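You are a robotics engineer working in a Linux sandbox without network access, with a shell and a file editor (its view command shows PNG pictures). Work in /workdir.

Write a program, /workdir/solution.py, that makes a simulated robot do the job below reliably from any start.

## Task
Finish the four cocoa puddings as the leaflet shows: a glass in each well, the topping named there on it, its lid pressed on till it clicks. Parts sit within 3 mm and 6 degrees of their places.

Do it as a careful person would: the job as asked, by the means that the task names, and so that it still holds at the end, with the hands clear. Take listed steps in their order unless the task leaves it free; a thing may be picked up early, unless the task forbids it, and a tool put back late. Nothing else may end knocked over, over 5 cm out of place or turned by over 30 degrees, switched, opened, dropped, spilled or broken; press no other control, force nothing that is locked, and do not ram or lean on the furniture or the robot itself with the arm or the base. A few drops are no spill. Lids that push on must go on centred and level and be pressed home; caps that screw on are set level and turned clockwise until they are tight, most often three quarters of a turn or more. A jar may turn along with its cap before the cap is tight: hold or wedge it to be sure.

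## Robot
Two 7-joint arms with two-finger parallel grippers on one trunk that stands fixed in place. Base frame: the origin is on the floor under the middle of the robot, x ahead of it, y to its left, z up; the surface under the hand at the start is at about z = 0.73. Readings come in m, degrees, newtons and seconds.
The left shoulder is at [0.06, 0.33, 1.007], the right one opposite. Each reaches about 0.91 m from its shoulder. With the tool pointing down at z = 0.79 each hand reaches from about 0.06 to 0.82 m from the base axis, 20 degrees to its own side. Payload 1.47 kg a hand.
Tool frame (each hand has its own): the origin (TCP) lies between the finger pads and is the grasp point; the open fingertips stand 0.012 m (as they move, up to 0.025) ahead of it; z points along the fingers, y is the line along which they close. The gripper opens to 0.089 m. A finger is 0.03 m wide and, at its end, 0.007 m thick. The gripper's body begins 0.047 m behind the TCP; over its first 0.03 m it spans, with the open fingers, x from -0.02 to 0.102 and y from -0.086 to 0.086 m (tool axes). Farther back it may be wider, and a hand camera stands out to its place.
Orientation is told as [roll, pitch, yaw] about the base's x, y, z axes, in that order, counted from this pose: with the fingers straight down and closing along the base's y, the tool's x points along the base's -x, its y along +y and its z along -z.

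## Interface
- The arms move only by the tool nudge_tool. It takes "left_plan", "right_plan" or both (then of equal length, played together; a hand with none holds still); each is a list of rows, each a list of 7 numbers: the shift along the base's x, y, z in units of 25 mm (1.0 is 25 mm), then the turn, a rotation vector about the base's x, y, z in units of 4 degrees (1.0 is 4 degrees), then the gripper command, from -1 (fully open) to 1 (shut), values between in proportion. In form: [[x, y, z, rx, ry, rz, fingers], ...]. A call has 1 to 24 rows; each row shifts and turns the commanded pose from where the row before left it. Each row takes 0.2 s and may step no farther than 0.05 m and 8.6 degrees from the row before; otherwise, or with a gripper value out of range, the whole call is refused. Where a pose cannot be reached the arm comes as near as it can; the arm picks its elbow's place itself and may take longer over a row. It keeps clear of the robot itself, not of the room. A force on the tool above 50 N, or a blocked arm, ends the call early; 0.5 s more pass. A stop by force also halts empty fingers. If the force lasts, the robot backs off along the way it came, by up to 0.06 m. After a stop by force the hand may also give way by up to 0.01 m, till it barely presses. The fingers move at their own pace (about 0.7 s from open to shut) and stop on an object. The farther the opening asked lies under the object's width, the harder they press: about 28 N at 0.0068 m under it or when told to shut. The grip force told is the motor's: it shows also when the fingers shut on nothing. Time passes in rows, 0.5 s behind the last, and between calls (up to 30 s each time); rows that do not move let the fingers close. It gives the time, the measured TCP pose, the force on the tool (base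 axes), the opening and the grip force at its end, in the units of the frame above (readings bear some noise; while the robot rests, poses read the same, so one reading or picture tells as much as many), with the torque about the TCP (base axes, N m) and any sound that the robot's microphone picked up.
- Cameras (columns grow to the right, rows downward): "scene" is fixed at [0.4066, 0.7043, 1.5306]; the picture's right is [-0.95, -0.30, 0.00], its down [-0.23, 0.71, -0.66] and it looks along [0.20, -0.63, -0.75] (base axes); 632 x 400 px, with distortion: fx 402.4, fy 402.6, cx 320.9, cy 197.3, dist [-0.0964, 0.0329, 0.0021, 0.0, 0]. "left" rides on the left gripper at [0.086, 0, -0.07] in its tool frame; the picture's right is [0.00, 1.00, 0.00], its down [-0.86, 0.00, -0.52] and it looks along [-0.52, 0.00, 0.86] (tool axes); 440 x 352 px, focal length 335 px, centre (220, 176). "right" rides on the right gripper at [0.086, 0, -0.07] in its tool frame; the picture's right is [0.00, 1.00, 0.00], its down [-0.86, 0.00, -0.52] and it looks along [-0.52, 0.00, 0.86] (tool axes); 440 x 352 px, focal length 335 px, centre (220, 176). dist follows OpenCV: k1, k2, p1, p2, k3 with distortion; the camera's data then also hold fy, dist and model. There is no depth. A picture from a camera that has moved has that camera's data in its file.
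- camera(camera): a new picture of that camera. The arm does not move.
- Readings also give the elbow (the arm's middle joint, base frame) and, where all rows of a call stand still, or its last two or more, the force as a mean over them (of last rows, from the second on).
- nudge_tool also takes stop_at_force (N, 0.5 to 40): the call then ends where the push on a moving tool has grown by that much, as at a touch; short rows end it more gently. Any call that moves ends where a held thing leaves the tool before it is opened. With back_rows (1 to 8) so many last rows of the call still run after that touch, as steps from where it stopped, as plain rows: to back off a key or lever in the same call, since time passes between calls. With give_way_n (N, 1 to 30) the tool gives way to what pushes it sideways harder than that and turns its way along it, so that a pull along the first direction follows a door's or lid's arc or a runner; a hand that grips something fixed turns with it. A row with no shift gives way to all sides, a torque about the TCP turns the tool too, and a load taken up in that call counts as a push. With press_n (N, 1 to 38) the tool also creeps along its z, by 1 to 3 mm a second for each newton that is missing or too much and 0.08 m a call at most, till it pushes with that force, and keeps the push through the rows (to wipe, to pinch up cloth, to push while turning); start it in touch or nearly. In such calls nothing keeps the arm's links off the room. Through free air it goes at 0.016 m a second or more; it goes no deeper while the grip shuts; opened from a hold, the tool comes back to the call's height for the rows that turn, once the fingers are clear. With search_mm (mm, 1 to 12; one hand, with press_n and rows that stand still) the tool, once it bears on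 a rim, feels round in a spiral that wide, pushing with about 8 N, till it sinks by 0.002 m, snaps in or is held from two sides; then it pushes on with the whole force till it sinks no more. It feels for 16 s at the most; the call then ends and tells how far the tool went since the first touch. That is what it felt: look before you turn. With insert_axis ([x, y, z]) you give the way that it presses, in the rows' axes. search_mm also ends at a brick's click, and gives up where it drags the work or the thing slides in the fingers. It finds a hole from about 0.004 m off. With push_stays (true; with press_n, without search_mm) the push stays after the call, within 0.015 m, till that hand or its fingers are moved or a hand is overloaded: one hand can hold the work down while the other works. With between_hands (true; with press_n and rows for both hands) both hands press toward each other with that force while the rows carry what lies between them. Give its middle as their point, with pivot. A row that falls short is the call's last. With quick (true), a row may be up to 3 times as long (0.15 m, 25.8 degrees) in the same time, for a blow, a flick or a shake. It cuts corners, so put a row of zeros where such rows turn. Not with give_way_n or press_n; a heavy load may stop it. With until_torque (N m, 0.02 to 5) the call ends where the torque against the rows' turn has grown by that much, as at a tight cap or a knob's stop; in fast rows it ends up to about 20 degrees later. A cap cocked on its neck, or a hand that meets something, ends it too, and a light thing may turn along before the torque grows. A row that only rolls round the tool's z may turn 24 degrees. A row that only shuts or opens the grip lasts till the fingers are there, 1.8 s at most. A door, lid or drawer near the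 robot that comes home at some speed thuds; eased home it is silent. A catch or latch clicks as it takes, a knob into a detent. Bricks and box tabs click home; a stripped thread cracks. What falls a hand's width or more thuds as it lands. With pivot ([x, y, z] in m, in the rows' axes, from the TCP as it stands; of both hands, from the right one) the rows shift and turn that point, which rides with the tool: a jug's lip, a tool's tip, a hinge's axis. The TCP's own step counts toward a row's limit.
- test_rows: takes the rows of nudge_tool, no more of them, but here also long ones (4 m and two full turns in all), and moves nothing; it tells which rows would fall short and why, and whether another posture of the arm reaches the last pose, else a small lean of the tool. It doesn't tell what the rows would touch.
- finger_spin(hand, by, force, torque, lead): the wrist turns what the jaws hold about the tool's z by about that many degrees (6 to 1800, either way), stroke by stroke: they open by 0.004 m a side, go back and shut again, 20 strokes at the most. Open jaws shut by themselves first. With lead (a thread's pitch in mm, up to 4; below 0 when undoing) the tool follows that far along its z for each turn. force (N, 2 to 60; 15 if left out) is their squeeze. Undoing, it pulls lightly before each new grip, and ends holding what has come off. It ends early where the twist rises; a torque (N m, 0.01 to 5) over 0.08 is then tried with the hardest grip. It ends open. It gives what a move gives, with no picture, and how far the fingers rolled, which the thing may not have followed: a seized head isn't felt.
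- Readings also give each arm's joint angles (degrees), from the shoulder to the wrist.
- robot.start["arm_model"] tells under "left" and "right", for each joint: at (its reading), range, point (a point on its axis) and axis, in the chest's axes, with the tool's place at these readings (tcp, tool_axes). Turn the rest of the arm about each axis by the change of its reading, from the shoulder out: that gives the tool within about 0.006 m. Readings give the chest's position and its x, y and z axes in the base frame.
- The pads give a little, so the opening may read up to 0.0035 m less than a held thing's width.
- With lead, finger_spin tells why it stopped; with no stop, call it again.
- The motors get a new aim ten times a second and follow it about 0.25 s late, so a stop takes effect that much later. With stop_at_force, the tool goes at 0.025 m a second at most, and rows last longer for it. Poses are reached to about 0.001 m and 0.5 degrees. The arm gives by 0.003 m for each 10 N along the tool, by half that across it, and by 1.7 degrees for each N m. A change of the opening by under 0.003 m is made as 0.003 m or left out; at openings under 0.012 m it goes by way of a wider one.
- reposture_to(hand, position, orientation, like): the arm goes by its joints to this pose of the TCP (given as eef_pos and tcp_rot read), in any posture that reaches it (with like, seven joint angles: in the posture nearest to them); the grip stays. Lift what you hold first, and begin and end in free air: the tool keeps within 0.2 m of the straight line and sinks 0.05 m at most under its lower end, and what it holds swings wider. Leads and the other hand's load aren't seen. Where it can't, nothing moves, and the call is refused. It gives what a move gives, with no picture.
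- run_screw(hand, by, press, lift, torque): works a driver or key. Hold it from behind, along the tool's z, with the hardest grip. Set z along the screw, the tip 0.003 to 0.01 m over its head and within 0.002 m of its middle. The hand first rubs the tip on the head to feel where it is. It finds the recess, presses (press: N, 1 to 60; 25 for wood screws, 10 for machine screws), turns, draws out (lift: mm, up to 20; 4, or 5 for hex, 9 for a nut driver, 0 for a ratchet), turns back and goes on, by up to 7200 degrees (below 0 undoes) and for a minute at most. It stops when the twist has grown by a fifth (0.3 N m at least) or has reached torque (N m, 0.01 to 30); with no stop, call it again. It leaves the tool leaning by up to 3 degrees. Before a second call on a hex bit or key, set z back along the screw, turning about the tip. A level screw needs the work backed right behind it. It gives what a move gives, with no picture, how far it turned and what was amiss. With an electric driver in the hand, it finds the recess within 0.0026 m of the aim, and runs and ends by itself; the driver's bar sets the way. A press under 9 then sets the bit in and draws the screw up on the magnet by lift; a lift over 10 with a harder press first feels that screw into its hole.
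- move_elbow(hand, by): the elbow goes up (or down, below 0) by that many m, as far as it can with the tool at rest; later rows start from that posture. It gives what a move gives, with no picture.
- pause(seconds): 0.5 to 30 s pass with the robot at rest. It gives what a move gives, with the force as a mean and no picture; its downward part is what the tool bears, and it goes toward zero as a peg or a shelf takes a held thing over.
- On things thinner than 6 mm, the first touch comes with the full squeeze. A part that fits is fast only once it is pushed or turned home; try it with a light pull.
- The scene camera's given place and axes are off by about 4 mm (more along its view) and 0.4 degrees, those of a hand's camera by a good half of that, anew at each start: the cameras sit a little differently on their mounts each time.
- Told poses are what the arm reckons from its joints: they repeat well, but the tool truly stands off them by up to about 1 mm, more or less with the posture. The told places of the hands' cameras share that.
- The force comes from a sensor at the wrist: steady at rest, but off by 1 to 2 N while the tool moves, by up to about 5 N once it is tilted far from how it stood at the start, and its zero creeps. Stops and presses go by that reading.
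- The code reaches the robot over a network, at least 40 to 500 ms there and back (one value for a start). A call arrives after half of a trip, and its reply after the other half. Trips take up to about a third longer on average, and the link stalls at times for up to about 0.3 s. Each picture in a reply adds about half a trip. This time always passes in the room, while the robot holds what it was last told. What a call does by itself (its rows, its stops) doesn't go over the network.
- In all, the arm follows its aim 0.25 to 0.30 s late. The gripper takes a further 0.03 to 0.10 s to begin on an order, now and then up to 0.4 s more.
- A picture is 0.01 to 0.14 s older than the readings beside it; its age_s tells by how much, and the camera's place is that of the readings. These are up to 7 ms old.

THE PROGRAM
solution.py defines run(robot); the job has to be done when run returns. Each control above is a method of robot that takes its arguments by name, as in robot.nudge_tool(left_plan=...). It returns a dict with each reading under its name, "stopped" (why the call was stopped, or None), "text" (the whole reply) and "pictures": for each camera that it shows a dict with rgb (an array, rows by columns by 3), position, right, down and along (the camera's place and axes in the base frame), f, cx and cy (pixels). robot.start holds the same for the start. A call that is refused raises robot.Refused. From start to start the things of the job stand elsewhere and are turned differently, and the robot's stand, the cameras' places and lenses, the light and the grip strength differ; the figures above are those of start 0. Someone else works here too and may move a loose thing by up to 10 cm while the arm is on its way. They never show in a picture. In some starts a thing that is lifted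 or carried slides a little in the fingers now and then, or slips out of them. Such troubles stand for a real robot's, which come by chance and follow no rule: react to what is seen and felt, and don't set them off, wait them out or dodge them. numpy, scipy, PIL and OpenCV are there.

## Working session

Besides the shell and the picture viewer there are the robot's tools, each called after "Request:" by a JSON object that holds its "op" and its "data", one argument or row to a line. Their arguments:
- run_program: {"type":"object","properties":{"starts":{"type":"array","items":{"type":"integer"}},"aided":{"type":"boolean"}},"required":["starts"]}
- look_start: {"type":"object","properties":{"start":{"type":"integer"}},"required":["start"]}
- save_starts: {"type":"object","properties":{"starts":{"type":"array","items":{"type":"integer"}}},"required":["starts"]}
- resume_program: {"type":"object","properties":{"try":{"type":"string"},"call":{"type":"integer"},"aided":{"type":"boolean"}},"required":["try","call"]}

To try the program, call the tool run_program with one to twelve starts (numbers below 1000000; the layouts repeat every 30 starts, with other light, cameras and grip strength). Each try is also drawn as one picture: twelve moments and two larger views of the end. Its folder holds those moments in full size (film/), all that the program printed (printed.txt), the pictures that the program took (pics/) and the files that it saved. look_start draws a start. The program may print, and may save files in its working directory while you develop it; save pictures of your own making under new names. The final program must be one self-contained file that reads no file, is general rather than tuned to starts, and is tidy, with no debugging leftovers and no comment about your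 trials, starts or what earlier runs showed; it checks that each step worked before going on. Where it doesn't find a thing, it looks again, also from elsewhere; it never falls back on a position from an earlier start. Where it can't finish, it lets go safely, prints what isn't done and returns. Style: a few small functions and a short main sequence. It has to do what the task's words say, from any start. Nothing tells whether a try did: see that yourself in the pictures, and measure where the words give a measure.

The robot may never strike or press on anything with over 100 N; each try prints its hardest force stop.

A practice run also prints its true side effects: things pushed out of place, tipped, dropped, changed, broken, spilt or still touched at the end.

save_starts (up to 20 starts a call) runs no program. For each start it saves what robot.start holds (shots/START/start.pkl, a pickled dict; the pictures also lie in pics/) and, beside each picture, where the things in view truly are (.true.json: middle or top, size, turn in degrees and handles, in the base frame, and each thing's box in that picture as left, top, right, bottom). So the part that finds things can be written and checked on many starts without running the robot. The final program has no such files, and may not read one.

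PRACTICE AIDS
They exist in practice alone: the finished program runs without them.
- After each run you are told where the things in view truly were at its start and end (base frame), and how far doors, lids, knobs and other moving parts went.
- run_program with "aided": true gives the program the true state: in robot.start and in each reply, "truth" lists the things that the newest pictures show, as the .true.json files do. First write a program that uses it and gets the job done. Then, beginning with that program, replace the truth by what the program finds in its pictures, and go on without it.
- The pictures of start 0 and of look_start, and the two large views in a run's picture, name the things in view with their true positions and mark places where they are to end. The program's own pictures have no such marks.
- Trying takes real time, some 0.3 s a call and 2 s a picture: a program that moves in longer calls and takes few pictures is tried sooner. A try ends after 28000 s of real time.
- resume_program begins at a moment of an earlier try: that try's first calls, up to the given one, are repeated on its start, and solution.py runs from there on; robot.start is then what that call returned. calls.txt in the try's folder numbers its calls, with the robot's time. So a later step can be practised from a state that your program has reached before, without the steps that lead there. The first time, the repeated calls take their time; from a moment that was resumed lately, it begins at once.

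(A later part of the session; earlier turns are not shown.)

```bash
cd /workdir && cat dev/lib1q.py dev/exp8.py dev/d1.py dev/d6.py dev/t1.py dev/t6.py dev/t4.py dev/mont.py
```

```text
import numpy as np, cv2, pickle, json
from scipy.spatial.transform import Rotation as Rot
DOWN = np.diag([-1.0, 1.0, -1.0])
UP = np.array([0, 0, 1.0])
SH = {'left': np.array([0.06, 0.33, 1.007]), 'right': np.array([0.06, -0.33, 1.007])}
def att(yaw, tilt=0.0, roll=0.0):
    return Rot.from_euler('ZYX', [yaw, -tilt, roll], degrees=True).as_matrix() @ np.diag([1.0, -1.0, -1.0])
def angles(R):
    y, t, r = Rot.from_matrix(R @ np.diag([1.0, -1.0, -1.0])).as_euler('ZYX', degrees=True)
    return np.array([y, -t, r])
def rpy(R): return Rot.from_matrix(R @ DOWN).as_euler('xyz', degrees=True)
def grip(w): return float(np.clip(1 - 2*w/0.0888, -1, 1))
def tip(w):
    s = 0.644 - (0.0888 - w)/0.11
    return 0.012 + 0.055*(np.sqrt(1 - s*s) - 0.765)
def az(h, p): return float(np.degrees(np.arctan2(p[1]-SH[h][1], p[0]-SH[h][0])))
class Arm:
    def __init__(s, robot, h):
        s.robot, s.h, s.r, s.g = robot, h, robot.start, -1.0
    @property
    def p(s): return np.array(s.r[s.h+'_eef_pos'])
    @property
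    def R(s): return Rot.from_euler('xyz', s.r[s.h+'_tcp_rot'], degrees=True).as_matrix() @ DOWN
    @property
    def w(s): return s.r[s.h+'_width']
    def say(s, tag=''):
        r, h = s.r, s.h
        extra = {k: v for k, v in r.items() if not k.startswith(('left', 'right', 'chest', 'stopped')) and k not in ('text', 'pictures', 'time', 'truth', 'arm_model')}
        print(tag, h[0], r.get('time'), r[h+'_eef_pos'], angles(s.R).round(1), 'F', r[h+'_contact_force'], 'w', r[h+'_width'], r[h+'_grip_force'], 'q', np.round(r[h+'_joint angles']).astype(int), (r['stopped'] or '')[:90], extra or '')
    def rows(s, rows, **kw):
        s.r = s.robot.nudge_tool(**{s.h+'_plan': [list(map(float, r)) for r in rows]}, **kw)
    def go(s, p, a=None, step=0.035, hold=0, tag='go', **kw):
        a0 = angles(s.R)
        a = a0 if a is None else np.array(list(a) + [0]*(3-len(a)), float)
        d = np.array(p) - s.p
        n = int(max(1, np.ceil(np.linalg.norm(d)/step), np.ceil(np.abs(a-a0).sum()/8)))
        Rs = [att(*(a0 + (a-a0)*i/n)) for i in range(n+1)]
        rows = [[*(d/n/0.025), *(Rot.from_matrix(Rs[i+1] @ Rs[i].T).as_rotvec(degrees=True)/4), s.g] for i in range(n)] + [[0]*6+[s.g]]*hold
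        for i in range(0, len(rows), 24):
            s.rows(rows[i:i+24], **kw)
            if s.r['stopped']: break
        if tag: s.say(tag)
    def shift(s, d, n=1, tag='shift', hold=0, **kw):
        s.rows([[*(np.array(d)/n/0.025), 0, 0, 0, s.g]]*n + [[0]*6+[s.g]]*hold, **kw)
        if tag: s.say(tag)
    def fine(s, p, a=None, **kw):
        s.go(p, a, tag='', **kw)
        for i in range(3):
            if np.linalg.norm(s.p-p) < 0.0004: break
            s.go(p, a, tag='')
        s.say(f'fine{i} {((s.p-p)*1000).round(1)}')
    def open(s, w, n=1):
        s.g = grip(w); s.rows([[0]*6+[s.g]]*n); s.say(f'open {w:.4f}')
    def home(s, p, a):
        s.r = s.robot.reposture_to(hand=s.h, position=list(map(float, p)), orientation=list(map(float, rpy(att(*a)))), like=[0, 0, 0, 110, 0, 60, 0])
    def pic(s):
        return s.robot.camera(camera=s.h)['pictures'][s.h]
    def cam_at(s, c, a, tag='go'):
        s.go(np.array(c) - att(*a) @ [0.086, 0, -0.07], a, tag=tag); return s.pic()
def run(robot):
    L, Rr = Arm(robot, 'left'), Arm(robot, 'right')
    log = []
    def shot(A, c, a, tag):
        R = att(*a); p = np.array(c) - R @ [0.086, 0, -0.07]
        t0 = A.r['time']
        A.home(p, a)
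        r = robot.camera(camera=A.h)
        pic = dict(r['pictures'][A.h]); pic['rgb'] = cv2.imencode('.png', pic['rgb'])[1]
        tr = r['truth'] if isinstance(r['truth'], list) else r['truth']['things']
        log.append(dict(tag=tag, hand=A.h, pic=pic, truth=tr, p=A.p, R=A.R, w=A.w, q=A.r[A.h+'_joint angles'], stopped=A.r['stopped'], miss=float(np.linalg.norm(A.p-p)), dt=A.r['time']-t0, text=A.r['text']))
    Rr.home([0.42, -0.5, 1.0], (0, 31))
    for c in [(0.52, 0.14), (0.75, 0.12), (0.75, 0.38), (0.52, 0.40)]:
        shot(L, (*c, 1.11), (0, 31), 'survey')
    L.home([0.42, 0.5, 1.0], (0, 31))
    for c in [(0.52, -0.36), (0.78, -0.36), (0.78, -0.11), (0.52, -0.11)]:
        shot(Rr, (*c, 1.11), (0, 31), 'survey')
    pickle.dump(log, open('data.pkl', 'wb'))
    print('miss', round(max(l['miss'] for l in log), 4), [l['stopped'] for l in log if l['stopped']])
import pickle,cv2,numpy as np,sys
sys.path.insert(0,'dev')
from mont import mont
def loadrun(d):
    log=pickle.load(open(d+'/data.pkl','rb'))
    for l in log:
        l['pic']['rgb']=cv2.imdecode(l['pic']['rgb'],1)
    return log
if __name__=='__main__':
    for s in (1,13,15):
        log=loadrun(f'runs/010_start{s}')
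        print(s,len(log),[ (i,str(l['tag'])[:14],round(l['miss'],3),np.round(l['q']).astype(int).tolist(),l['p'].round(2).tolist()) for i,l in enumerate(log) if l['miss']>0.003])
    log=loadrun('runs/010_start1')
    print({k:(v if k!='rgb' else v.shape) for k,v in log[0]['pic'].items()})
    mont([l['pic']['rgb'][:,:,::-1] for l in log[:8]],'dev/m.png',4,1.0)
import sys,glob; sys.path.insert(0,'dev')
from d1 import *
from vis import project
def truths(log):
    T={}
    for l in log:
        for t in l['truth']: T[(t['name'],)+tuple(np.round(t['centre'],2))]=t
    out=[]
    for t in T.values():
        if not any(o['name']==t['name'] and np.linalg.norm(np.subtract(o['centre'],t['centre']))<0.01 for o in out): out.append(t)
    return out
def feat(rgb):
    L=np.log(cv2.GaussianBlur(rgb.astype(np.float32),(0,0),0.8)+6)
    return np.dstack([L[...,0]-L[...,1],L[...,2]-L[...,1],L[...,1]])
if __name__=='__main__':
  S={}
  for d in sorted(glob.glob('runs/01[01]_*')):
    log=loadrun(d); T=truths(log)
    for l in log:
        if l['tag']!='survey': continue
        F=feat(l['pic']['rgb']); wood=F[:240][F[:240,:,0]-F[:240,:,1]>np.percentile(F[:240,:,0]-F[:240,:,1],40)]; med=np.median(wood,0)
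        S.setdefault('woodabs',[]).append(med)
        for t in T:
            n=t['name'].split()[-1]+t['name'][:2]; c=np.array(t['centre']); a=np.linspace(0,6.28,24); ring=np.c_[np.cos(a),np.sin(a),0*a]
            if 'pudding' in n and 'gl' in n: P=np.vstack([c+[0,0,0.023]+ring*r for r in (0.008,0.016)])
            elif 'lid' in n: P=c+[0,0,-0.011]+ring*0.0275
            elif 'board' in n: P=np.vstack([c+ring*r for r in (0.03,0.06)])
            elif 'block' in n: P=np.vstack([c+[0,0,0.013]+ring*r for r in (0.005,0.01)])
            elif 'leaf' in n: continue
            else: P=np.vstack([c+ring*r for r in (0.003,0.007)])
            uv=project(l['pic'],P)
            if (uv<3).any() or (uv[:,0]>437).any() or (uv[:,1]>349).any() or ((uv[:,1]>235)&(abs(uv[:,0]-220)>115)).any(): continue
            S.setdefault(n,[]).append(np.median(F[uv[:,1].astype(int),uv[:,0].astype(int)],0)-med)
  im=np.full((900,1200,3),255,np.uint8); cols=[(0,0,0),(128,128,128),(0,60,130),(0,0,255),(255,0,0),(0,200,0),(0,160,255),(255,0,255),(0,200,200),(200,200,0)]
  for (n,v),c in zip(S.items(),cols):
    v=np.array(v); print(f'{n:14s}',len(v),*[np.percentile(v[:,k],[0,10,50,90,100]).round(2) for k in range(3)])
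    if n=='woodabs': continue
    for a,b,l in v: cv2.circle(im,(int(450+a*450),int(620-b*600)),3,c,-1)
    cv2.putText(im,n,(int(470+np.median(v[:,0])*450),int(620-np.median(v[:,1])*600)),0,0.6,c,2)
  cv2.drawMarker(im,(450,620),(0,0,0),0,900); cv2.imwrite('dev/m.png',im)
import sys,glob,time,warnings; sys.path.insert(0,'dev'); warnings.simplefilter('ignore')
from d1 import loadrun
from d6 import truths
exec(open('src/a_base.py').read()+open('src/b_see.py').read())
np.set_printoptions(suppress=True,linewidth=200)
NAME={'glass of cocoa pudding':'glass','dome lid':'lid','pistachio macaron':'macaron','chocolate truffle':'truffle','strawberry':'strawberry','meringue':'meringue'}
def mkview(l,off):
    v=View(l['pic'],off[l['hand']]); R=(np.array([l['pic'][k] for k in('right','down','along')]).T@CAMERA_AXES); p=l['pic']['position']-R@CAMERA
    for b in finger_boxes(l['w']): v.hide(p+combos(*b)@R.T)
    return v
def prep(d):
    log=loadrun(d); sv=[l for l in log if l['tag']=='survey']
    off={h:camera_offset([l['pic'] for l in sv if l['hand']==h]) for h in('left','right')}
    return log,off,[mkview(l,off) for l in sv],truths(log)
if __name__=='__main__':
  O=[]
  for d in sorted(glob.glob('runs/01[01]_*')):
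    t0=time.time(); log,off,V,T=prep(d); O+=list(off.values()); t1=time.time()
    tb=[t for t in T if 'block' in t['name']][0]
    pose,sc=find_block(V); t2=time.time()
    names=read_labels(V,pose)
    err=lambda p,t:np.r_[(p[:2]-t['centre'][:2])*1000,(p[2]-t['yaw']+90)%180-90].round(1)
    s=f"{d[-2:]} {(off['left']*1000).round(1)} {(off['right']*1000).round(1)} blk {err(pose,tb)} {sc:.2f} {''.join(n[:2] for n in names)} {min(f[n]-max(v for k,v in f.items() if k!=n) for f,n in zip(DBG,names)):.2f}"
    for (p,size,sc),nm in zip(find_boards(V),('topping board','glass board')):
        t=[t for t in T if t['name']==nm]; s+=f" B {err(p,t[0]) if t else p.round(3)} {sc:.3f}"
    p=find_leaflet(V); sc=0; s+=f" leaf {p.round(3)} {sc:.2f} t {t1-t0:.1f} {t2-t1:.1f} {time.time()-t2:.1f}"
    print(s)
  print(np.mean(O,0)*1000,np.std(O,0)*1000)
import sys; sys.path.insert(0,'dev')
from t1 import *
exec(open('src/c_fit.py').read())
from mont import mont
ims=[]
def draw(l,v,th,size=110):
    pts,clear=DBG3; c=pts.mean(0).round().astype(int); r=int(np.abs(pts-c).max()*1.3)
    im=cv2.copyMakeBorder((255*(l['pic']['rgb']/255.)**0.7).astype(np.uint8),300,300,300,300,0)[c[1]+300-r:c[1]+300+r,c[0]+300-r:c[0]+300+r]
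    k=2*size/(2*r); im=cv2.resize(im,(2*size,2*size),interpolation=cv2.INTER_CUBIC)
    for p,ok in zip(pts,clear): cv2.circle(im,tuple(((p+0.5-c+r)*k).round().astype(int)),1,(0,255,0) if ok else (255,0,0),-1)
    ims.append(im[:,:,::-1].copy())
if __name__=='__main__':
  rng=np.random.default_rng(0)
  for s in (1,13,15):
    log,off,V,T=prep(f'runs/010_start{s}')
    for t in T:
        if t['name'] not in NAME: continue
        L=[l for l in log if l['tag']!='survey' and l['tag'][0]==t['name'] and np.linalg.norm(np.subtract(l['tag'][1],t['centre']))<0.005]
        if not L: continue
        name=NAME[t['name']]; h=KINDS[name].height; th=Thing(name,np.array(t['centre'])-[0,0,h/2]+rng.normal(0,0.002,3)); views=[mkview(l,off) for l in L]
        for it,lee in enumerate((0.007,0.003)):
            N=[];E=[]
            for l,v in zip(L,views):
                n=outline(v,th,lee); N.append((v.eye,n))
                if it==1 and name in sys.argv[1:]: draw(l,v,th)
            f=lambda ax: fit_pose(name,N,ax,th.foot,mm(20,20,20))[::2]
            span={'glass':0,'lid':20,'macaron':80}.get(name,170)
            lean,m=climb(lambda x:-f(leaned(x))[1],(0,0),(span,span),n=21); ax=leaned(lean)
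            fu,mu=f(UP[None]); gu=DBG4[0,3]
            th=Thing(name,f(ax[None])[0][0],ax)
        print(s,f"{name:10s} n{sum(len(x[1]) for x in N):3d} true T{t['tilt']:3.0f} est {th.lean:4.0f} err {((th.at(h/2)-t['centre'])*1000).round(1)} mis {-m:.2f} g{DBG4[0,3]*0.1:.2f} | up {((fu[0]+[0,0,h/2]-t['centre'])*1000).round(1)} {mu[0]:.2f}")
  mont(ims,'dev/m.png',8,1.0)
import sys; sys.path.insert(0,'dev')
from t1 import *
for d in sorted(glob.glob('runs/01[01]_*')):
    log,off,V,T=prep(d); leaf=find_leaflet(V); t0=time.time()
    free=GRID[...,0]<leaf[0]; free|=abs(GRID[...,1]-leaf[1])>0.23
    s=d[-2:]
    for name in KINDS:
        sc=roundness(V,name,0.737)*free; tr=[t for t in T if NAME.get(t['name'])==name]; got=[]; er=[]
        for t in tr:
            dist=np.linalg.norm(GRID-t['centre'][:2],axis=-1); m=np.where(dist<0.012,sc,0); got.append(m.max()); er.append(dist.ravel()[m.argmax()]*1000)
            free=free&(dist>KINDS[name].radius+0.008)
        f=sc*free
        s+=f" | {name[:3]}{len(tr)} {min(got):.2f} e{max(er):.0f} f{f.max():.2f}"+(f"@{GRID.reshape(-1,2)[f.argmax()].round(2)}" if f.max()>0.6*min(got) else '')
    print(s,round(time.time()-t0,1))
import sys,cv2,numpy as np
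def mont(files,out,cols=3,scale=1.0,rot=False,label=True):
    ims=[]
    for f in files:
        im=cv2.imread(f) if isinstance(f,str) else f
        if rot: im=im[::-1,::-1].copy()
        im=cv2.resize(im,None,fx=scale,fy=scale,interpolation=cv2.INTER_CUBIC)
        if label and isinstance(f,str): cv2.putText(im,'/'.join(f.split('/')[-3::2]),(4,14),0,0.45,(0,255,255),1)
        ims.append(im)
    h=max(i.shape[0] for i in ims); w=max(i.shape[1] for i in ims)
    rows=(len(ims)+cols-1)//cols
    M=np.zeros((rows*h,cols*w,3),np.uint8)
    for k,i in enumerate(ims): M[k//cols*h:k//cols*h+i.shape[0],k%cols*w:k%cols*w+i.shape[1]]=i
    cv2.imwrite(out,M)
if __name__=='__main__':
    mont(sys.argv[4:],'/workdir/dev/m.png',int(sys.argv[1]),float(sys.argv[2]),sys.argv[3]=='r')
```

```bash
cd /workdir && cat dev/exp5.py dev/exp6.py dev/layouts.py; cat shots/0/pics/000_scene.true.json | head -80; ls shots/0 shots/0/pics; ls runs/010_start1
```

```text
def truth(robot, h, names):
    r = robot.camera(camera=h)
    for t in r.get('truth', []) if isinstance(r.get('truth'), list) else r['truth']['things']:
        if any(n in t['name'] for n in names) and t['centre'][2] > 0.765: print('   T', t['name'], t['centre'], 'tilt', t['tilt'], t['foot_top_z'])
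def run(robot):
    L, Rr = Arm(robot, 'left'), Arm(robot, 'right')
    L.go([0.5, 0.33, 0.95], (0, 20), tag='')
    for p, wl, tilt, w, h0, yaw in [((0.724, -0.087, 0.74), (0.673, 0.110), 25, 0.025, 0.003, 10), ((0.672, -0.087, 0.74), (0.579, 0.021), 25, 0.024, 0.003, 0)]:
        a = (yaw, tilt); R = att(*a)
        def tcp(b, a):
            R = att(*a); out = np.array([np.cos(np.radians(a[0])), np.sin(np.radians(a[0])), 0])
            return np.array(b) + UP*h0 - out*0.005 - R @ [-0.0155, 0, tip(w)-0.0005]
        Rr.g = grip(0.04)
        Rr.go(tcp(p, a) + [0, 0, 0.08], a, tag='')
        Rr.fine(tcp(p, a) + [0, 0, 0.03], a); Rr.pic()
        Rr.fine(tcp(p, a), a)
        Rr.open(w+0.002); Rr.open(w-0.001); Rr.open(w-0.004)
        Rr.shift([0, 0, 0.10], 3); Rr.pic()
        a = (35, tilt)
        t = (*wl, 0.802)
        Rr.go(tcp(t, a) + [0, 0, 0.03], a, tag=''); Rr.pic()
        Rr.fine(tcp(t, a), a); Rr.pic()
        for i in range(12):
            Rr.shift([0, 0, -0.001], hold=2, tag='')
            print(round((Rr.p - tcp(t, a))[2]*1000, 1), Rr.r['right_contact_force'], end='; ')
            if Rr.r['right_contact_force'][2] > 1.5: break
        Rr.pic()
        Rr.open(w+0.004)
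        Rr.shift([0, 0, 0.04], 2, tag=''); truth(robot, 'right', ['straw', 'merin'])
        Rr.shift([0, 0, 0.03], 2, tag='')
    for p, wl, tilt, off in [((0.715, -0.159, 0.74), (0.673, 0.110), 25, 0), ((0.615, -0.158, 0.74), (0.579, 0.021), 10, 0.002)]:
        a = (10, tilt); w = 0.051; h0 = 0.010
        def tcp(b, a):
            R = att(*a); out = np.array([np.cos(np.radians(a[0])), np.sin(np.radians(a[0])), 0])
            return np.array(b) + UP*h0 - out*0.012 - R @ [-0.0155, 0, tip(w)-0.0005]
        Rr.g = grip(0.07)
        Rr.go(tcp(p, a) + [0, 0, 0.08], a, tag='')
        Rr.fine(tcp(p, a) + [0, 0, 0.03], a); Rr.pic()
        Rr.fine(tcp(p, a), a)
        Rr.open(w+0.001); Rr.open(w-0.003); Rr.open(w-0.007)
        Rr.shift([0, 0, 0.12], 3); Rr.pic()
        a = (35, tilt)
        t = (wl[0]+off, wl[1], 0.802)
        Rr.go(tcp(t, a) + [0, 0, 0.035], a, tag=''); Rr.pic()
        Rr.fine(tcp(t, a) + [0, 0, 0.003], a); Rr.pic()
        for i in range(16):
            Rr.shift([0, 0, -0.0015], hold=2, tag='')
            print(round((Rr.p - tcp(t, a))[2]*1000, 1), Rr.r['right_contact_force'], Rr.r.get('heard', ''), end='; ')
            if Rr.r['right_contact_force'][2] > 32: break
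        truth(robot, 'right', ['lid'])
        Rr.open(w+0.012)
        Rr.shift([0, 0, 0.04], 2, tag=''); truth(robot, 'right', ['lid'])
        Rr.shift([0, 0, 0.03], 2, tag='')
def run(robot):
    Rr = Arm(robot, 'right')
    Rr.home([0.5, -0.33, 1.0], (0, 31))
    for name, p, w, h0, yaw in [('straw', (0.724, -0.087, 0.74), 0.026, 0.003, 10), ('mer', (0.672, -0.087, 0.74), 0.025, 0.003, 0), ('mac', (0.578, -0.353, 0.73), 0.030, 0.008, 0), ('tru', (0.653, -0.346, 0.73), 0.026, 0.006, 0)]:
        a = (yaw, 25)
        def tcp(b, a):
            R = att(*a); out = np.array([np.cos(np.radians(a[0])), np.sin(np.radians(a[0])), 0])
            return np.array(b) + UP*h0 - out*0.005 - R @ [-0.0155, 0, tip(w)-0.0005]
        Rr.g = grip(0.04)
        Rr.go(tcp(p, a) + [0, 0, 0.08], a, tag='')
        Rr.fine(tcp(p, a) + [0, 0, 0.03], a)
        Rr.fine(tcp(p, a), a); Rr.pic()
        def st(): return f"{Rr.w*1000:.1f}/{Rr.r['right_grip_force']}"
        def op(w):
            Rr.g = grip(w); Rr.shift([0, 0, 0], 3, tag=''); return st()
        for sq in (0.0005, 0.001, 0.0015, 0.002, 0.0025, 0.003):
            s = [op(w - sq + 0.0035), op(w - sq)]
            Rr.shift([0, 0, 0.01], 2, tag=''); s.append(st() + (Rr.r['stopped'] or '')[30:60])
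            Rr.pic()
            Rr.shift([0, 0, -0.01], 2, tag=''); s.append(st())
            s.append(op(w + 0.008)); Rr.pic()
            print(name, sq, s)
        Rr.shift([0, 0, 0.08], 3, tag='')
import json,pickle,numpy as np
for s in range(30):
    th={}
    T=[]
    for c in ['scene','left','right']:
        for t in json.load(open(f'shots/{s}/pics/000_{c}.true.json'))['things']:
            k=(t['name'],tuple(t['centre']))
            if k not in th: th[k]=t
    st=pickle.load(open(f'shots/{s}/start.pkl','rb'))
    print('START',s,st['left_eef_pos'],st['right_eef_pos'],st['pictures']['scene']['position'], st['chest position'])
    short={'marble serving block':'BLK','glass of cocoa pudding':'G','dome lid':'L','topping board':'TB','glass board':'GB'}
    out=[]
    for k,t in sorted(th.items()):
        n=short.get(t['name'],t['name'][:5])
        c=t['centre']
        e=f"{n}({c[0]:.3f},{c[1]:.3f},{t['foot_top_z'][0]:.3f}"+(f",y{t['yaw']:.0f}" if n in('BLK','TB','GB') else '')+(f",T{t['tilt']}" if t['tilt'] else '')+")"
        out.append(e)
    print('  ',' '.join(out))
{"time_s": 0.0, "things": [{"name": "marble serving block", "centre": [0.661, 0.163, 0.743], "size": [0.176, 0.196, 0.026], "yaw": 3.0, "tilt": 0, "foot_top_z": [0.73, 0.756], "box": [241, 189, 332, 270]}, {"name": "glass of cocoa pudding", "centre": [0.589, 0.413, 0.771], "size": [0.052, 0.052, 0.062], "yaw": 24.0, "tilt": 0, "foot_top_z": [0.74, 0.802], "box": [263, 304, 292, 341]}, {"name": "strawberry", "centre": [0.593, -0.004, 0.752], "size": [0.026, 0.026, 0.024], "yaw": -166.0, "tilt": 0, "foot_top_z": [0.74, 0.764], "box": [330, 179, 339, 189]}, {"name": "glass of cocoa pudding", "centre": [0.555, 0.333, 0.771], "size": [0.052, 0.052, 0.062], "yaw": -90.0, "tilt": 0, "foot_top_z": [0.74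, 0.802], "box": [294, 276, 319, 309]}, {"name": "meringue", "centre": [0.585, -0.259, 0.742], "size": [0.025, 0.025, 0.024], "yaw": 141.0, "tilt": 0, "foot_top_z": [0.73, 0.754], "box": [355, 126, 364, 135]}, {"name": "glass of cocoa pudding", "centre": [0.665, 0.421, 0.771], "size": [0.052, 0.052, 0.062], "yaw": -90.0, "tilt": 0, "foot_top_z": [0.74, 0.802], "box": [227, 297, 256, 334]}, {"name": "pistachio macaron", "centre": [0.784, -0.142, 0.739], "size": [0.03, 0.03, 0.018], "yaw": 2.0, "tilt": 0, "foot_top_z": [0.73, 0.748], "box": [281, 136, 291, 146]}, {"name": "glass of cocoa pudding", "centre": [0.673, 0.324, 0.771], "size": [0.052, 0.052, 0.062], "yaw": -136.0, "tilt": 0, "foot_top_z": [0.74, 0.802], "box": [243, 257, 270, 292]}, {"name": "chocolate truffle", "centre": [0.712, -0.171, 0.751], "size": [0.026, 0.026, 0.022], "yaw": 111.0, "tilt": 0, "foot_top_z": [0.74, 0.762], "box": [308, 132, 316, 141]}, {"name": "dome lid", "centre": [0.589, -0.074, 0.757], "size": [0.059, 0.059, 0.034], "yaw": 177.0, "tilt": 0, "foot_top_z": [0.74, 0.773], "box": [332, 155, 353, 177]}, {"name": "dome lid", "centre": [0.674, -0.098, 0.757], "size": [0.059, 0.059, 0.034], "yaw": 156.0, "tilt": 0, "foot_top_z": [0.74, 0.773], "box": [306, 145, 327, 165]}, {"name": "dome lid", "centre": [0.703, -0.246, 0.752], "size": [0.059, 0.059, 0.034], "yaw": 130.0, "tilt": 11, "foot_top_z": [0.728, 0.776], "box": [312, 115, 331, 131]}, {"name": "dome lid", "centre": [0.517, -0.199, 0.757], "size": [0.059, 0.059, 0.034], "yaw": -15.0, "tilt": 0, "foot_top_z": [0.74, 0.773], "box": [367, 136, 385, 153]}, {"name": "topping board", "centre": [0.613, -0.089, 0.735], "size": [0.26, 0.3, 0.01], "yaw": -90.0, "tilt": 0, "foot_top_z": [0.73, 0.74], "box": [271, 128, 388, 211]}, {"name": "glass board",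 "centre": [0.615, 0.377, 0.735], "size": [0.18, 0.26, 0.01], "yaw": -90.0, "tilt": 0, "foot_top_z": [0.73, 0.74], "box": [201, 261, 343, 370]}]}shots/0:
pics
start.pkl

shots/0/pics:
000_left.json
000_left.png
000_left.true.json
000_right.json
000_right.png
000_right.true.json
000_scene.json
000_scene.png
000_scene.true.json
calls.txt
data.pkl
film
film.png
pics
printed.txt
solution.py
```

View /workdir/start0/pics/000_scene.png

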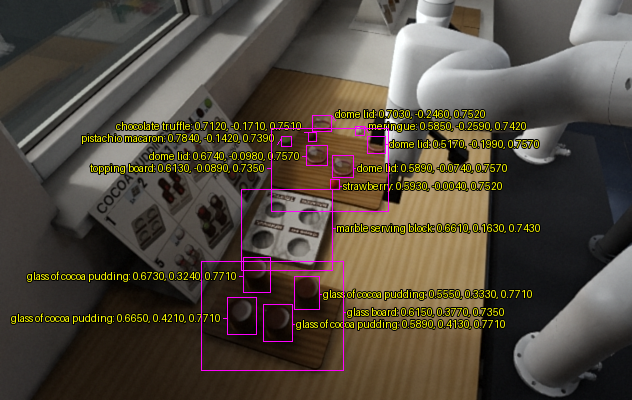

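```bash
cd /workdir && python3 dev/layouts.py | grep -v START | sed 's/0\.\([0-9]\)/.\1/g; s/,\.740//g' | cut -c1-420
```

```text
   choco(.712,-.171) L(.517,-.199) L(.589,-.074) L(.674,-.098) L(.703,-.246,.728,T11) GB(.615,.377,.730,y-90) G(.555,.333) G(.589,.413) G(.665,.421) G(.673,.324) BLK(.661,.163,.730,y3) merin(.585,-.259,.730) pista(.784,-.142,.730) straw(.593,-.004) TB(.613,-.089,.730,y-90)
   choco(.831,-.327,.730) L(.573,-.234) L(.597,-.419,.730) L(.665,-.197) L(.734,-.294) G(.599,.266) G(.611,.179) G(.696,.188) G(.708,.281) BLK(.666,-.005,.730,y-90) merin(.741,-.131) pista(.522,-.381,.726,T34) straw(.710,-.409,.730) TB(.665,-.240,.730,y-90)
   choco(.508,-.322,.730) L(.615,-.097) L(.631,-.214) L(.680,-.308,.730) L(.730,-.098) GB(.606,.330,.730,y-95) G(.550,.380) G(.580,.290) G(.637,.375) G(.651,.282) BLK(.632,.119,.730,y-90) merin(.453,-.096,.727,T37) pista(.656,-.015) straw(.518,-.244) TB(.615,-.140,.730,y-90)
   choco(.662,.013) L(.540,-.158) L(.619,-.266,.730) L(.633,-.048) L(.768,-.232,.729,T12) GB(.610,.377,.730,y-89) G(.550,.420) G(.551,.332) G(.629,.339) G(.660,.421) BLK(.617,.159,.730,y-90) merin(.527,-.005) pista(.751,-.078) puddi(.888,.210,.730) straw(.430,-.044,.721,T139) TB(.611,-.101,.730,y-94)
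   choco(.509,-.264,.730) L(.604,-.040) L(.664,-.154) L(.785,-.208,.729,T11) L(.804,-.114,.730) GB(.615,.377,.730,y-90) G(.555,.333) G(.555,.421) G(.657,.326) G(.682,.407) BLK(.659,.164,.730,y3) merin(.517,-.116) pista(.646,-.244,.730) straw(.441,-.050,.730) TB(.615,-.090,.730,y-90)
   choco(.828,-.248,.730) L(.643,-.305,.730) L(.646,-.200) L(.665,-.097) L(.765,-.044) GB(.654,.333,.730,y-93) G(.592,.292) G(.596,.380) G(.705,.375) G(.725,.281) BLK(.676,.114,.730,y-89) merin(.636,-.028) pista(.560,-.124) straw(.755,-.304,.730)
   choco(.516,-.241,.730) L(.506,-.122) L(.615,-.048) L(.674,-.134) L(.792,-.165,.729,T11) GB(.604,.380,.730,y-94) G(.541,.341) G(.547,.429) G(.650,.333) G(.657,.421) BLK(.615,.165,.730,y-90) merin(.604,.052,.726,T38) pista(.562,-.245,.730) straw(.723,-.247,.721,T112) TB(.615,-.090,.730,y-90)
   choco(.586,-.113) L(.634,-.206) L(.714,-.315,.730) L(.715,-.202) L(.829,-.242) G(.658,.290) G(.663,.377) G(.773,.371) G(.780,.279) BLK(.715,.115,.730,y-90) merin(.850,.071,.730) pista(.621,-.299,.730) straw(.713,-.019) TB(.715,-.140,.730,y-90)
   choco(.640,-.344,.730) L(.577,-.165) L(.663,-.093) L(.675,-.196) L(.714,-.290) GB(.631,.272,.730,y-92) G(.572,.318) G(.582,.226) G(.682,.314) G(.688,.226) BLK(.647,.059,.730,y-88) merin(.513,-.359,.730) pista(.784,-.248,.730) straw(.500,-.235)
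   choco(.834,-.181,.730) L(.661,-.107) L(.665,-.202) L(.750,-.288,.727,T13) L(.758,-.127) GB(.662,.327,.730,y-94) G(.599,.287) G(.605,.374) G(.674,.351) G(.709,.279) BLK(.714,.113,.730,y-93) merin(.489,-.115,.730) pista(.600,-.310,.730) straw(.773,-.025) TB(.665,-.140,.730,y-90)
   choco(.475,-.160) L(.602,-.242) L(.603,-.347,.729,T11) L(.696,-.237) L(.716,-.337,.728,T13) GB(.625,.267,.730,y-90) G(.565,.311) G(.566,.223) G(.675,.312) G(.676,.224) BLK(.615,.065,.730,y-90) merin(.794,-.287,.730) pista(.662,-.049,.725,T35) straw(.511,-.352,.730) TB(.615,-.190,.730,y-90)
   choco(.472,-.009) L(.615,.003) L(.630,-.082) L(.748,-.191,.729,T12) L(.754,-.088) GB(.610,.435,.730,y-90) G(.560,.479) G(.585,.387) G(.660,.391) G(.660,.479) BLK(.645,.208,.730,y-90) merin(.624,.075) pista(.592,-.205,.730) puddi(.878,.192,.730) straw(.515,-.150) TB(.615,-.040,.730,y-90)
   choco(.672,-.132) L(.643,-.294) L(.665,-.198) L(.671,-.415,.730) L(.761,-.273) GB(.665,.234,.730,y-92) G(.597,.182) G(.606,.280) G(.713,.188) G(.716,.275) BLK(.679,.012,.730,y-94) merin(.493,-.211,.730) pista(.540,-.308) straw(.555,-.384,.730) TB(.665,-.240,.730,y-90)
   choco(.561,-.320) L(.665,-.302) L(.665,-.197) L(.764,-.330) L(.765,-.197) GB(.681,.221,.730,y-90) G(.621,.264) G(.647,.184) G(.702,.262) G(.731,.177) BLK(.665,.015,.730,y-90) merin(.793,-.074,.717,T122) pista(.506,-.221,.724,T40) straw(.641,-.386,.730) TB(.665,-.240,.730,y-90)
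   choco(.758,-.163) L(.615,-.302) L(.654,-.217) L(.712,-.392,.729,T12) L(.801,-.263,.730) GB(.624,.224,.730,y-89) G(.564,.267) G(.565,.179) G(.674,.269) G(.675,.181) BLK(.664,.011,.730,y-83) merin(.523,-.201) pista(.570,-.392,.730) straw(.625,-.144) TB(.615,-.240,.730,y-90)
   choco(.636,.063,.722,T142) L(.645,-.057) L(.654,-.133) L(.700,-.259,.729,T10) L(.731,-.010) G(.607,.328) G(.616,.407) G(.692,.326) G(.719,.414) BLK(.698,.171,.730,y-88) merin(.554,-.010) pista(.530,-.060) straw(.782,-.124) TB(.645,-.100,.730,y-90)
   choco(.745,-.030,.730) L(.522,-.364,.730) L(.594,-.238) L(.615,-.147) L(.734,-.114) GB(.625,.268,.730,y-90) G(.566,.224) G(.595,.294) G(.675,.313) G(.676,.225) BLK(.615,.065,.730,y-90) merin(.621,-.061) pista(.705,-.341,.730) straw(.632,-.334,.730) TB(.615,-.190,.730,y-90)
   choco(.513,-.322,.730) L(.596,-.196) L(.615,-.097) L(.734,-.072) L(.800,-.184,.730) GB(.609,.332,.730,y-91) G(.548,.290) G(.560,.362) G(.658,.288) G(.660,.376) BLK(.623,.121,.730,y-90) merin(.764,.137,.730) pista(.524,-.279,.723,T40) straw(.597,-.019) TB(.615,-.140,.730,y-90)
   choco(.778,-.261,.730) L(.534,-.322,.730) L(.641,-.103) L(.689,-.203) L(.807,-.189,.730) GB(.614,.330,.730,y-88) G(.542,.295) G(.553,.372) G(.636,.278) G(.683,.367) BLK(.639,.113,.730,y-90) merin(.722,-.126) pista(.680,-.024) straw(.749,-.031) TB(.615,-.140,.730,y-90)
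   choco(.778,-.294,.730) L(.615,-.147) L(.647,-.354,.730) L(.654,-.237) L(.715,-.147) GB(.631,.271,.730,y-89) G(.570,.313) G(.572,.225) G(.649,.305) G(.669,.223) BLK(.652,.068,.730,y-90) merin(.745,-.245) pista(.814,-.235,.730) straw(.620,-.069) TB(.615,-.190,.730,y-90)
   choco(.728,-.224) L(.537,-.409,.729,T11) L(.610,-.207) L(.617,-.312) L(.763,-.286) GB(.621,.234,.730,y-88) G(.560,.276) G(.594,.199) G(.670,.279) G(.672,.191) BLK(.627,.015,.730,y-87) merin(.620,-.412,.717,T122) pista(.521,-.313) straw(.735,-.386,.730) TB(.613,-.249,.730,y-86)
   choco(.790,-.115) L(.581,-.367,.730) L(.650,-.258) L(.681,-.153) L(.784,-.295) GB(.660,.278,.730,y-83) G(.596,.315) G(.606,.228) G(.679,.322) G(.715,.240) BLK(.696,.068,.730,y-90) merin(.662,.220) pista(.658,-.355,.730) straw(.803,-.223) TB(.665,-.190,.730,y-90)
   choco(.653,-.346,.730) L(.585,-.246) L(.615,-.158) L(.715,-.159) L(.781,-.283,.728,T13) GB(.615,.277,.730,y-90) G(.555,.233) G(.555,.331) G(.665,.233) G(.665,.321) BLK(.615,.065,.730,y-90) merin(.672,-.087) pista(.578,-.353,.730) straw(.724,-.087) TB(.614,-.200,.730,y-91)
   choco(.714,-.245,.730) L(.595,-.047) L(.611,-.164) L(.624,-.263,.730) L(.709,.007) GB(.615,.377,.730,y-90) G(.555,.421) G(.575,.343) G(.665,.333) G(.665,.421) BLK(.615,.165,.730,y-90) merin(.466,-.243,.730) pista(.596,.017) straw(.780,-.083,.730) TB(.615,-.090,.730,y-90)
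   choco(.755,-.134) L(.510,-.235) L(.615,-.147) L(.624,-.259) L(.806,-.279,.730) GB(.603,.279,.730,y-93) G(.541,.238) G(.545,.326) G(.625,.319) G(.651,.232) BLK(.630,.066,.730,y-90) merin(.732,-.193) pista(.471,-.358,.730) straw(.633,-.078) TB(.615,-.190,.730,y-90)
   choco(.668,-.262,.730) L(.557,-.133) L(.653,-.082) L(.719,.005) L(.755,-.178) GB(.587,.375,.730,y-86) G(.549,.426) G(.551,.328) G(.634,.422) G(.640,.335) BLK(.623,.154,.730,y-92) merin(.619,-.238,.730) pista(.595,.017) straw(.550,-.244,.730) TB(.615,-.090,.730,y-90)
   choco(.491,-.180) L(.564,-.148) L(.653,-.203) L(.746,-.184) L(.784,-.274,.728,T11) GB(.608,.328,.730,y-92) G(.550,.375) G(.560,.278) G(.656,.283) G(.660,.370) BLK(.615,.115,.730,y-90) merin(.617,.002,.727,T39) pista(.506,-.280,.724,T37) puddi(.890,.121,.730) straw(.758,.021,.730) TB(.615,-.140,.730,y-90)
   choco(.585,.017) L(.608,-.160) L(.615,-.047) L(.722,-.017) L(.788,-.214,.728,T11) GB(.604,.373,.730,y-93) G(.542,.332) G(.584,.418) G(.652,.327) G(.656,.414) BLK(.660,.162,.730,y-88) merin(.447,-.049,.730) pista(.550,-.257,.730) straw(.632,.012) TB(.615,-.090,.730,y-90)
   choco(.778,-.352,.730) L(.598,-.393,.728,T12) L(.615,-.302) L(.615,-.197) L(.727,-.221) GB(.632,.221,.730,y-91) G(.572,.266) G(.601,.173) G(.679,.196) G(.682,.264) BLK(.647,.016,.730,y-91) merin(.667,-.125) pista(.500,-.203) straw(.523,-.427,.730) TB(.615,-.240,.730,y-90)
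   choco(.775,.031) L(.687,-.021) L(.692,-.118) L(.733,-.261,.730) L(.798,-.157) GB(.668,.377,.730,y-92) G(.606,.335) G(.610,.423) G(.716,.331) G(.716,.402) BLK(.688,.152,.730,y-90) merin(.576,-.180) pista(.560,-.237,.730) straw(.645,-.246,.730) TB(.665,-.090,.730,y-90)
```

```bash
cd /workdir && ls runs/007_start22/pics | grep png | tr '\n' ' '; echo; cat runs/007_start22/printed.txt | cut -c1-260 | head -70
```

```text
000_left.png 000_right.png 000_scene.png 021_left.png 033_left.png 035_left.png 041_left.png 059_left.png 061_left.png 063_left.png 074_left.png 076_left.png 082_left.png 094_left.png 096_left.png 098_left.png 108_left.png 110_left.png 116_left.png 125_left.png 128_left.png 
home l 3.2 [0.4999, 0.3303, 1.0001] [ 0.  30.9  0. ] F [0.1, -0.1, 0.1] w 0.0887 0.1 q [-37 -32  36 147  36  32 -26]  
home r 6.5 [0.5, -0.3302, 0.9995] [-0.  30.9 -0.1] F [-0.2, 0.3, 0.4] w 0.0887 0.1 q [-37 -32  37 147  36  32 -26]  
go l 8.0 [0.6008, 0.2491, 0.9004] [-10.1  25.1   0.1] F [0.4, -0.5, 0.3] w 0.0887 0.0 q [-47  11  54 130 -22  19  15]  
[0, 0, 0] l 8.8 [0.6002, 0.2497, 0.9] [-10.2  25.2   0.1] F [0.1, -0.2, 0.3] w 0.0887 0.2 q [-47  11  54 131 -22  19  14]  
[0.0005, 0, 0] l 9.6 [0.6003, 0.2497, 0.9001] [-10.2  25.2   0.1] F [0.1, -0.3, 0.3] w 0.0887 0.1 q [-47  11  54 131 -22  19  14]  
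[0.0005, 0, 0] l 10.3 [0.6012, 0.2491, 0.9003] [-10.2  25.2   0.1] F [0.3, -0.1, 0.3] w 0.0887 0.1 q [-46  12  54 130 -22  19  15]  
[0.0005, 0, 0] l 11.1 [0.601, 0.2491, 0.9002] [-10.2  25.2   0.1] F [0.2, -0.1, 0.3] w 0.0887 0.1 q [-46  12  54 130 -22  19  15]  
[0, 0.0005, 0] l 11.9 [0.6014, 0.2505, 0.9002] [-10.2  25.2   0.1] F [0.0, -0.1, 0.3] w 0.0887 0.0 q [-46  12  54 130 -22  19  14]  
[0, 0.0005, 0] l 12.6 [0.6014, 0.2503, 0.9002] [-10.2  25.2   0.1] F [0.1, -0.1, 0.3] w 0.0887 0.0 q [-46  12  54 130 -22  19  14]  
[0, 0, -0.0005] l 13.4 [0.6014, 0.2503, 0.8991] [-10.2  25.2   0.1] F [0.1, -0.1, 0.5] w 0.0887 0.1 q [-46  12  54 130 -23  19  15]  
[0, 0, -0.0005] l 14.2 [0.6014, 0.2502, 0.899] [-10.2  25.2   0.1] F [0.2, -0.2, 0.4] w 0.0887 0.0 q [-46  12  54 130 -23  19  15]  
[-0.0005, 0, 0] l 14.9 [0.6014, 0.2502, 0.8991] [-10.2  25.2   0.1] F [0.2, -0.2, 0.4] w 0.0887 0.0 q [-46  12  54 130 -23  19  15]  
[0, 0, 0] l 15.7 [0.6014, 0.2502, 0.8991] [-10.2  25.2   0.1] F [0.1, -0.3, 0.5] w 0.0887 0.1 q [-46  12  54 130 -23  19  15]  
[0, 0, -0.002] l 16.5 [0.6004, 0.2508, 0.8973] [-10.2  25.2   0.1] F [0.1, -0.4, 0.3] w 0.0887 0.1 q [-46  12  53 131 -23  18  15]  
[0, 0, -0.002] l 17.2 [0.6006, 0.2508, 0.895] [-10.1  25.2   0.1] F [0.1, -0.4, 0.3] w 0.0887 0.0 q [-46  12  53 131 -24  18  15]  
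[0, 0, 0] l 18.0 [0.6005, 0.2507, 0.8951] [-10.2  25.2   0.1] F [0.1, -0.3, 0.3] w 0.0887 0.0 q [-46  12  53 131 -24  18  15]  
go l 19.1 [0.549, 0.2335, 0.8792] [-10.1  25.1   0. ] F [0.0, -0.1, 0.3] w 0.0699 0.0 q [-51   2  62 142 -10  12   9]  
fine2 [0.6 0.6 0.1] l 22.9 [0.5497, 0.2346, 0.835] [-10.1  24.9   0.2] F [0.2, -0.1, 0.2] w 0.0699 0.0 q [-34  12  40 140 -41   8  33]  
go l 24.8 [0.5488, 0.234, 0.7996] [-9.9 24.8 -0.3] F [0.2, -0.3, 0.4] w 0.0699 0.0 q [-21  17  24 138 -58   3  48]  
open 0.0520 l 25.8 [0.5489, 0.2342, 0.7997] [-9.9 24.8 -0.3] F [0.3, 0.3, 0.4] w 0.0519 0.0 q [-21  17  24 138 -58   3  48]  
open 0.0490 l 27.1 [0.5488, 0.2342, 0.7997] [-9.9 24.8 -0.3] F [0.1, -0.2, 0.3] w 0.0513 16.0 q [-21  17  24 138 -58   3  48]  
open 0.0450 l 27.9 [0.5488, 0.2342, 0.7998] [-9.9 24.8 -0.3] F [0.0, -0.2, 0.2] w 0.0513 27.4 q [-21  17  24 138 -58   3  48]  
shift l 29.4 [0.5485, 0.2343, 0.8899] [-10.   24.8  -0.2] F [0.3, -0.2, 0.0] w 0.0447 0.0 q [-54  -1  66 142   2  14   0] stopped in row 3 (left hand): the held thing left the tool; the commanded pose is now the  
go l 31.5 [0.6677, 0.0231, 0.8902] [-24.8  24.8  -0.1] F [-0.1, -0.4, 0.4] w 0.0447 0.1 q [ -9  39  43  96 -44  35  30]  
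fine2 [-0.7  0.2 -0.1] l 35.2 [0.6669, 0.0237, 0.8198] [-24.8  25.1  -0.4] F [0.0, -0.3, 0.1] w 0.0447 0.1 q [ -4  44  36  97 -50  27  35]  
shift l 36.4 [0.667, 0.0236, 0.818] [-24.7  25.1  -0.4] F [0.2, -0.2, 0.1] w 0.0447 0.1 q [ -4  44  36  97 -50  27  35]  
shift l 37.6 [0.6671, 0.0234, 0.8162] [-24.7  25.1  -0.4] F [0.2, -0.3, 0.1] w 0.0447 0.0 q [ -4  44  35  97 -51  27  35]  
shift l 38.8 [0.667, 0.0237, 0.8139] [-24.7  25.1  -0.4] F [0.0, -0.1, 0.1] w 0.0447 0.1 q [ -4  44  35  97 -51  26  35]  
shift l 39.9 [0.667, 0.0238, 0.8119] [-24.7  25.1  -0.4] F [0.2, -0.2, 0.2] w 0.0447 0.1 q [ -4  45  35  97 -51  26  35]  
shift l 41.1 [0.667, 0.0236, 0.8101] [-24.7  25.1  -0.4] F [0.4, -0.1, 0.4] w 0.0447 0.1 q [ -4  45  35  97 -51  26  36]  
shift l 42.2 [0.6669, 0.0236, 0.8082] [-24.7  25.1  -0.4] F [0.2, -0.1, 0.3] w 0.0447 0.0 q [ -4  45  34  97 -51  26  36]  
shift l 43.4 [0.6671, 0.0236, 0.8062] [-24.7  25.1  -0.4] F [0.1, -0.2, 0.3] w 0.0447 0.0 q [ -4  45  34  97 -51  26  36]  
shift l 44.6 [0.6672, 0.0236, 0.8042] [-24.7  25.1  -0.4] F [0.3, -0.4, 0.1] w 0.0447 0.0 q [ -3  45  34  97 -52  25  36]  
shift l 45.8 [0.6672, 0.0237, 0.802] [-24.7  25.1  -0.4] F [0.2, -0.2, 0.3] w 0.0447 0.1 q [ -3  46  34  97 -52  25  36]  
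shift l 46.9 [0.6671, 0.0234, 0.8002] [-24.7  25.1  -0.4] F [0.0, -0.2, 0.1] w 0.0447 0.1 q [ -3  46  34  97 -52  25  36]  
shift l 48.1 [0.667, 0.0236, 0.7982] [-24.7  25.1  -0.4] F [0.2, 0.0, 0.2] w 0.0447 0.1 q [ -3  46  33  97 -52  25  36]  
shift l 49.2 [0.6672, 0.0237, 0.7963] [-24.7  25.1  -0.4] F [0.3, -0.1, 0.2] w 0.0447 0.2 q [ -3  46  33  96 -52  25  36]  
open 0.0620 l 50.2 [0.6671, 0.0238, 0.7962] [-24.8  24.8  -0.4] F [0.1, 0.0, 0.1] w 0.0621 0.0 q [ -3  46  33  96 -52  25  36]  
shift l 51.2 [0.6672, 0.0237, 0.836] [-24.8  24.8  -0.4] F [0.0, -0.2, 0.2] w 0.0621 0.0 q [ -6  43  38  97 -50  30  34]  
shift l 52.2 [0.6671, 0.0236, 0.8958] [-24.8  24.8  -0.4] F [0.3, -0.1, 0.0] w 0.0615 0.0 q [ -9  38  43  96 -43  35  29]  
go l 54.4 [0.6611, 0.2338, 0.8804] [-10.2  14.9  -0.1] F [0.2, 0.1, 0.3] w 0.0696 0.0 q [-31  30  45 106 -32  40  20]  
fine2 [-0.1 -0.   0.4] l 57.0 [0.6613, 0.2336, 0.8361] [-10.4  15.1   0.1] F [0.1, -0.1, 0.2] w 0.0699 0.0 q [-28  34  40 108 -36  35  22]  
go l 59.0 [0.6612, 0.2331, 0.8006] [-10.1  14.7  -0.2] F [0.2, 0.2, 0.2] w 0.0699 0.2 q [-26  38  38 107 -40  32  26]  
open 0.0520 l 59.9 [0.6613, 0.2334, 0.8008] [-10.1  14.7  -0.1] F [0.4, 0.6, 0.7] w 0.0519 0.1 q [-26  38  38 107 -40  32  26]  
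open 0.0490 l 60.7 [0.6613, 0.2334, 0.8008] [-10.1  14.7  -0.1] F [0.3, 0.5, 0.5] w 0.0516 18.8 q [-26  38  38 107 -40  32  26]  
open 0.0450 l 62.0 [0.6613, 0.2334, 0.8009] [-10.1  14.7  -0.1] F [0.2, 0.2, 0.3] w 0.0516 27.2 q [-26  38  38 107 -40  32  26]  
shift l 63.1 [0.6605, 0.234, 0.89] [-10.   14.6  -0.2] F [0.3, -0.2, -1.6] w 0.0516 27.6 q [-31  29  46 106 -30  42  19]  
go l 64.6 [0.6731, 0.1108, 0.8919] [-24.7  15.1  -0.1] F [-0.2, 0.0, -1.9] w 0.0516 28.0 q [-18  38  47  94 -36  47  16]  
fine2 [-0.6 -0.6 -0. ] l 68.1 [0.6706, 0.11, 0.8207] [-24.8  15.    0.2] F [0.0, -0.1, -1.8] w 0.0516 27.2 q [-15  43  41  96 -40  39  19]  
shift l 69.4 [0.6703, 0.1102, 0.8188] [-24.8  14.9   0.2] F [-0.1, 0.0, -1.7] w 0.0516 27.2 q [-14  43  41  96 -40  39  19]  
shift l 70.5 [0.6702, 0.11, 0.8171] [-24.8  14.9   0.2] F [0.0, 0.1, -1.8] w 0.0516 27.7 q [-14  44  41  96 -41  39  20]  
shift l 71.7 [0.6704, 0.1101, 0.8143] [-24.8  14.9   0.2] F [0.0, 0.0, -1.7] w 0.0516 27.8 q [-14  44  40  96 -41  38  20]  
shift l 72.9 [0.6703, 0.1103, 0.8136] [-24.8  15.    0.2] F [-0.6, 0.7, 0.4] w 0.0516 27.3 q [-14  44  40  97 -41  38  20]  
shift l 74.0 [0.6702, 0.1105, 0.8134] [-24.8  15.1   0.1] F [-1.8, 1.5, 3.4] w 0.0516 27.5 q [-14  44  40  97 -41  38  20]  
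shift l 75.2 [0.6702, 0.1106, 0.8133] [-24.8  15.1   0.1] F [-3.4, 2.3, 6.3] w 0.0516 27.3 q [-14  44  40  97 -41  38  20]  
shift l 76.4 [0.6701, 0.1107, 0.8132] [-24.8  15.1   0.1] F [-5.3, 3.4, 9.2] w 0.0516 27.6 q [-16  45  42  97 -42  39  20]  
open 0.0620 l 77.9 [0.6705, 0.1104, 0.8132] [-24.8  15.2   0.2] F [-0.2, -0.1, 0.3] w 0.0621 0.0 q [-15  44  42  97 -42  39  20]  
shift l 78.9 [0.67, 0.1103, 0.8469] [-24.8  15.2   0.2] F [-0.1, 0.0, -0.1] w 0.0621 0.0 q [-17  41  44  96 -40  42  19]  
shift l 79.9 [0.6697, 0.111, 0.9065] [-24.8  15.2   0.2] F [0.0, 0.3, -0.2] w 0.0615 0.0 q [-19  36  48  94 -34  48  15]  
go l 82.1 [0.6652, 0.3205, 0.8812] [-10.   -0.2  -0.1] F [-0.5, 0.5, -0.6] w 0.0699 0.0 q [-32  39  44  88 -28  65   8]  
fine1 [-0.3  0.  -0.1] l 84.0 [0.6647, 0.321, 0.8361] [-10.1   0.2  -0.2] F [-0.3, 0.2, -0.1] w 0.0699 0.0 q [-31  42  42  91 -30  59   9]  
go l 86.0 [0.6653, 0.3213, 0.8008] [-10.    0.3   0.3] F [0.1, 0.1, 0.1] w 0.0699 0.1 q [-30  44  39  92 -33  55  10]  
open 0.0520 l 87.0 [0.6653, 0.3215, 0.8007] [-10.    0.3   0.3] F [0.1, 0.3, 0.1] w 0.0519 0.3 q [-30  44  39  92 -33  55  10]  
open 0.0490 l 88.2 [0.6653, 0.3216, 0.8008] [-10.    0.3   0.3] F [0.1, 0.1, 0.0] w 0.0516 18.6 q [-30  44  39  92 -33  55  10]  
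open 0.0450 l 89.0 [0.6653, 0.3216, 0.8008] [-10.    0.3   0.3] F [0.1, 0.2, 0.1] w 0.0516 27.1 q [-30  44  39  92 -33  55  10]  
shift l 90.3 [0.6656, 0.3216, 0.8909] [-10.   -0.    0.2] F [0.3, 0.0, -1.9] w 0.0513 27.3 q [-32  38  44  88 -28  66   7]  
go l 92.9 [0.5815, 0.0205, 0.8919] [-24.8   0.1  -0.2] F [0.0, -0.1, -2.0] w 0.0513 27.7 q [ -5  40  49  87 -31  67  24]  
fine2 [-0.2 -0.2 -0.2] l 96.5 [0.5818, 0.0208, 0.821] [-25.2  -0.5   0.4] F [0.2, 0.1, -2.2] w 0.0513 28.0 q [ -3  45  44  90 -35  60  26]  
shift l 97.7 [0.5823, 0.0207, 0.8199] [-25.3  -0.5   0.4] F [-0.1, 0.0, -2.0] w 0.0513 27.9 q [ -4  46  46  90 -37  61  27]  
shift l 98.9 [0.582, 0.0202, 0.8186] [-25.3  -0.4   0.3] F [-1.6, 0.2, 1.6] w 0.0513 27.8 q [ -4  46  46  90 -37  60  27]  
```

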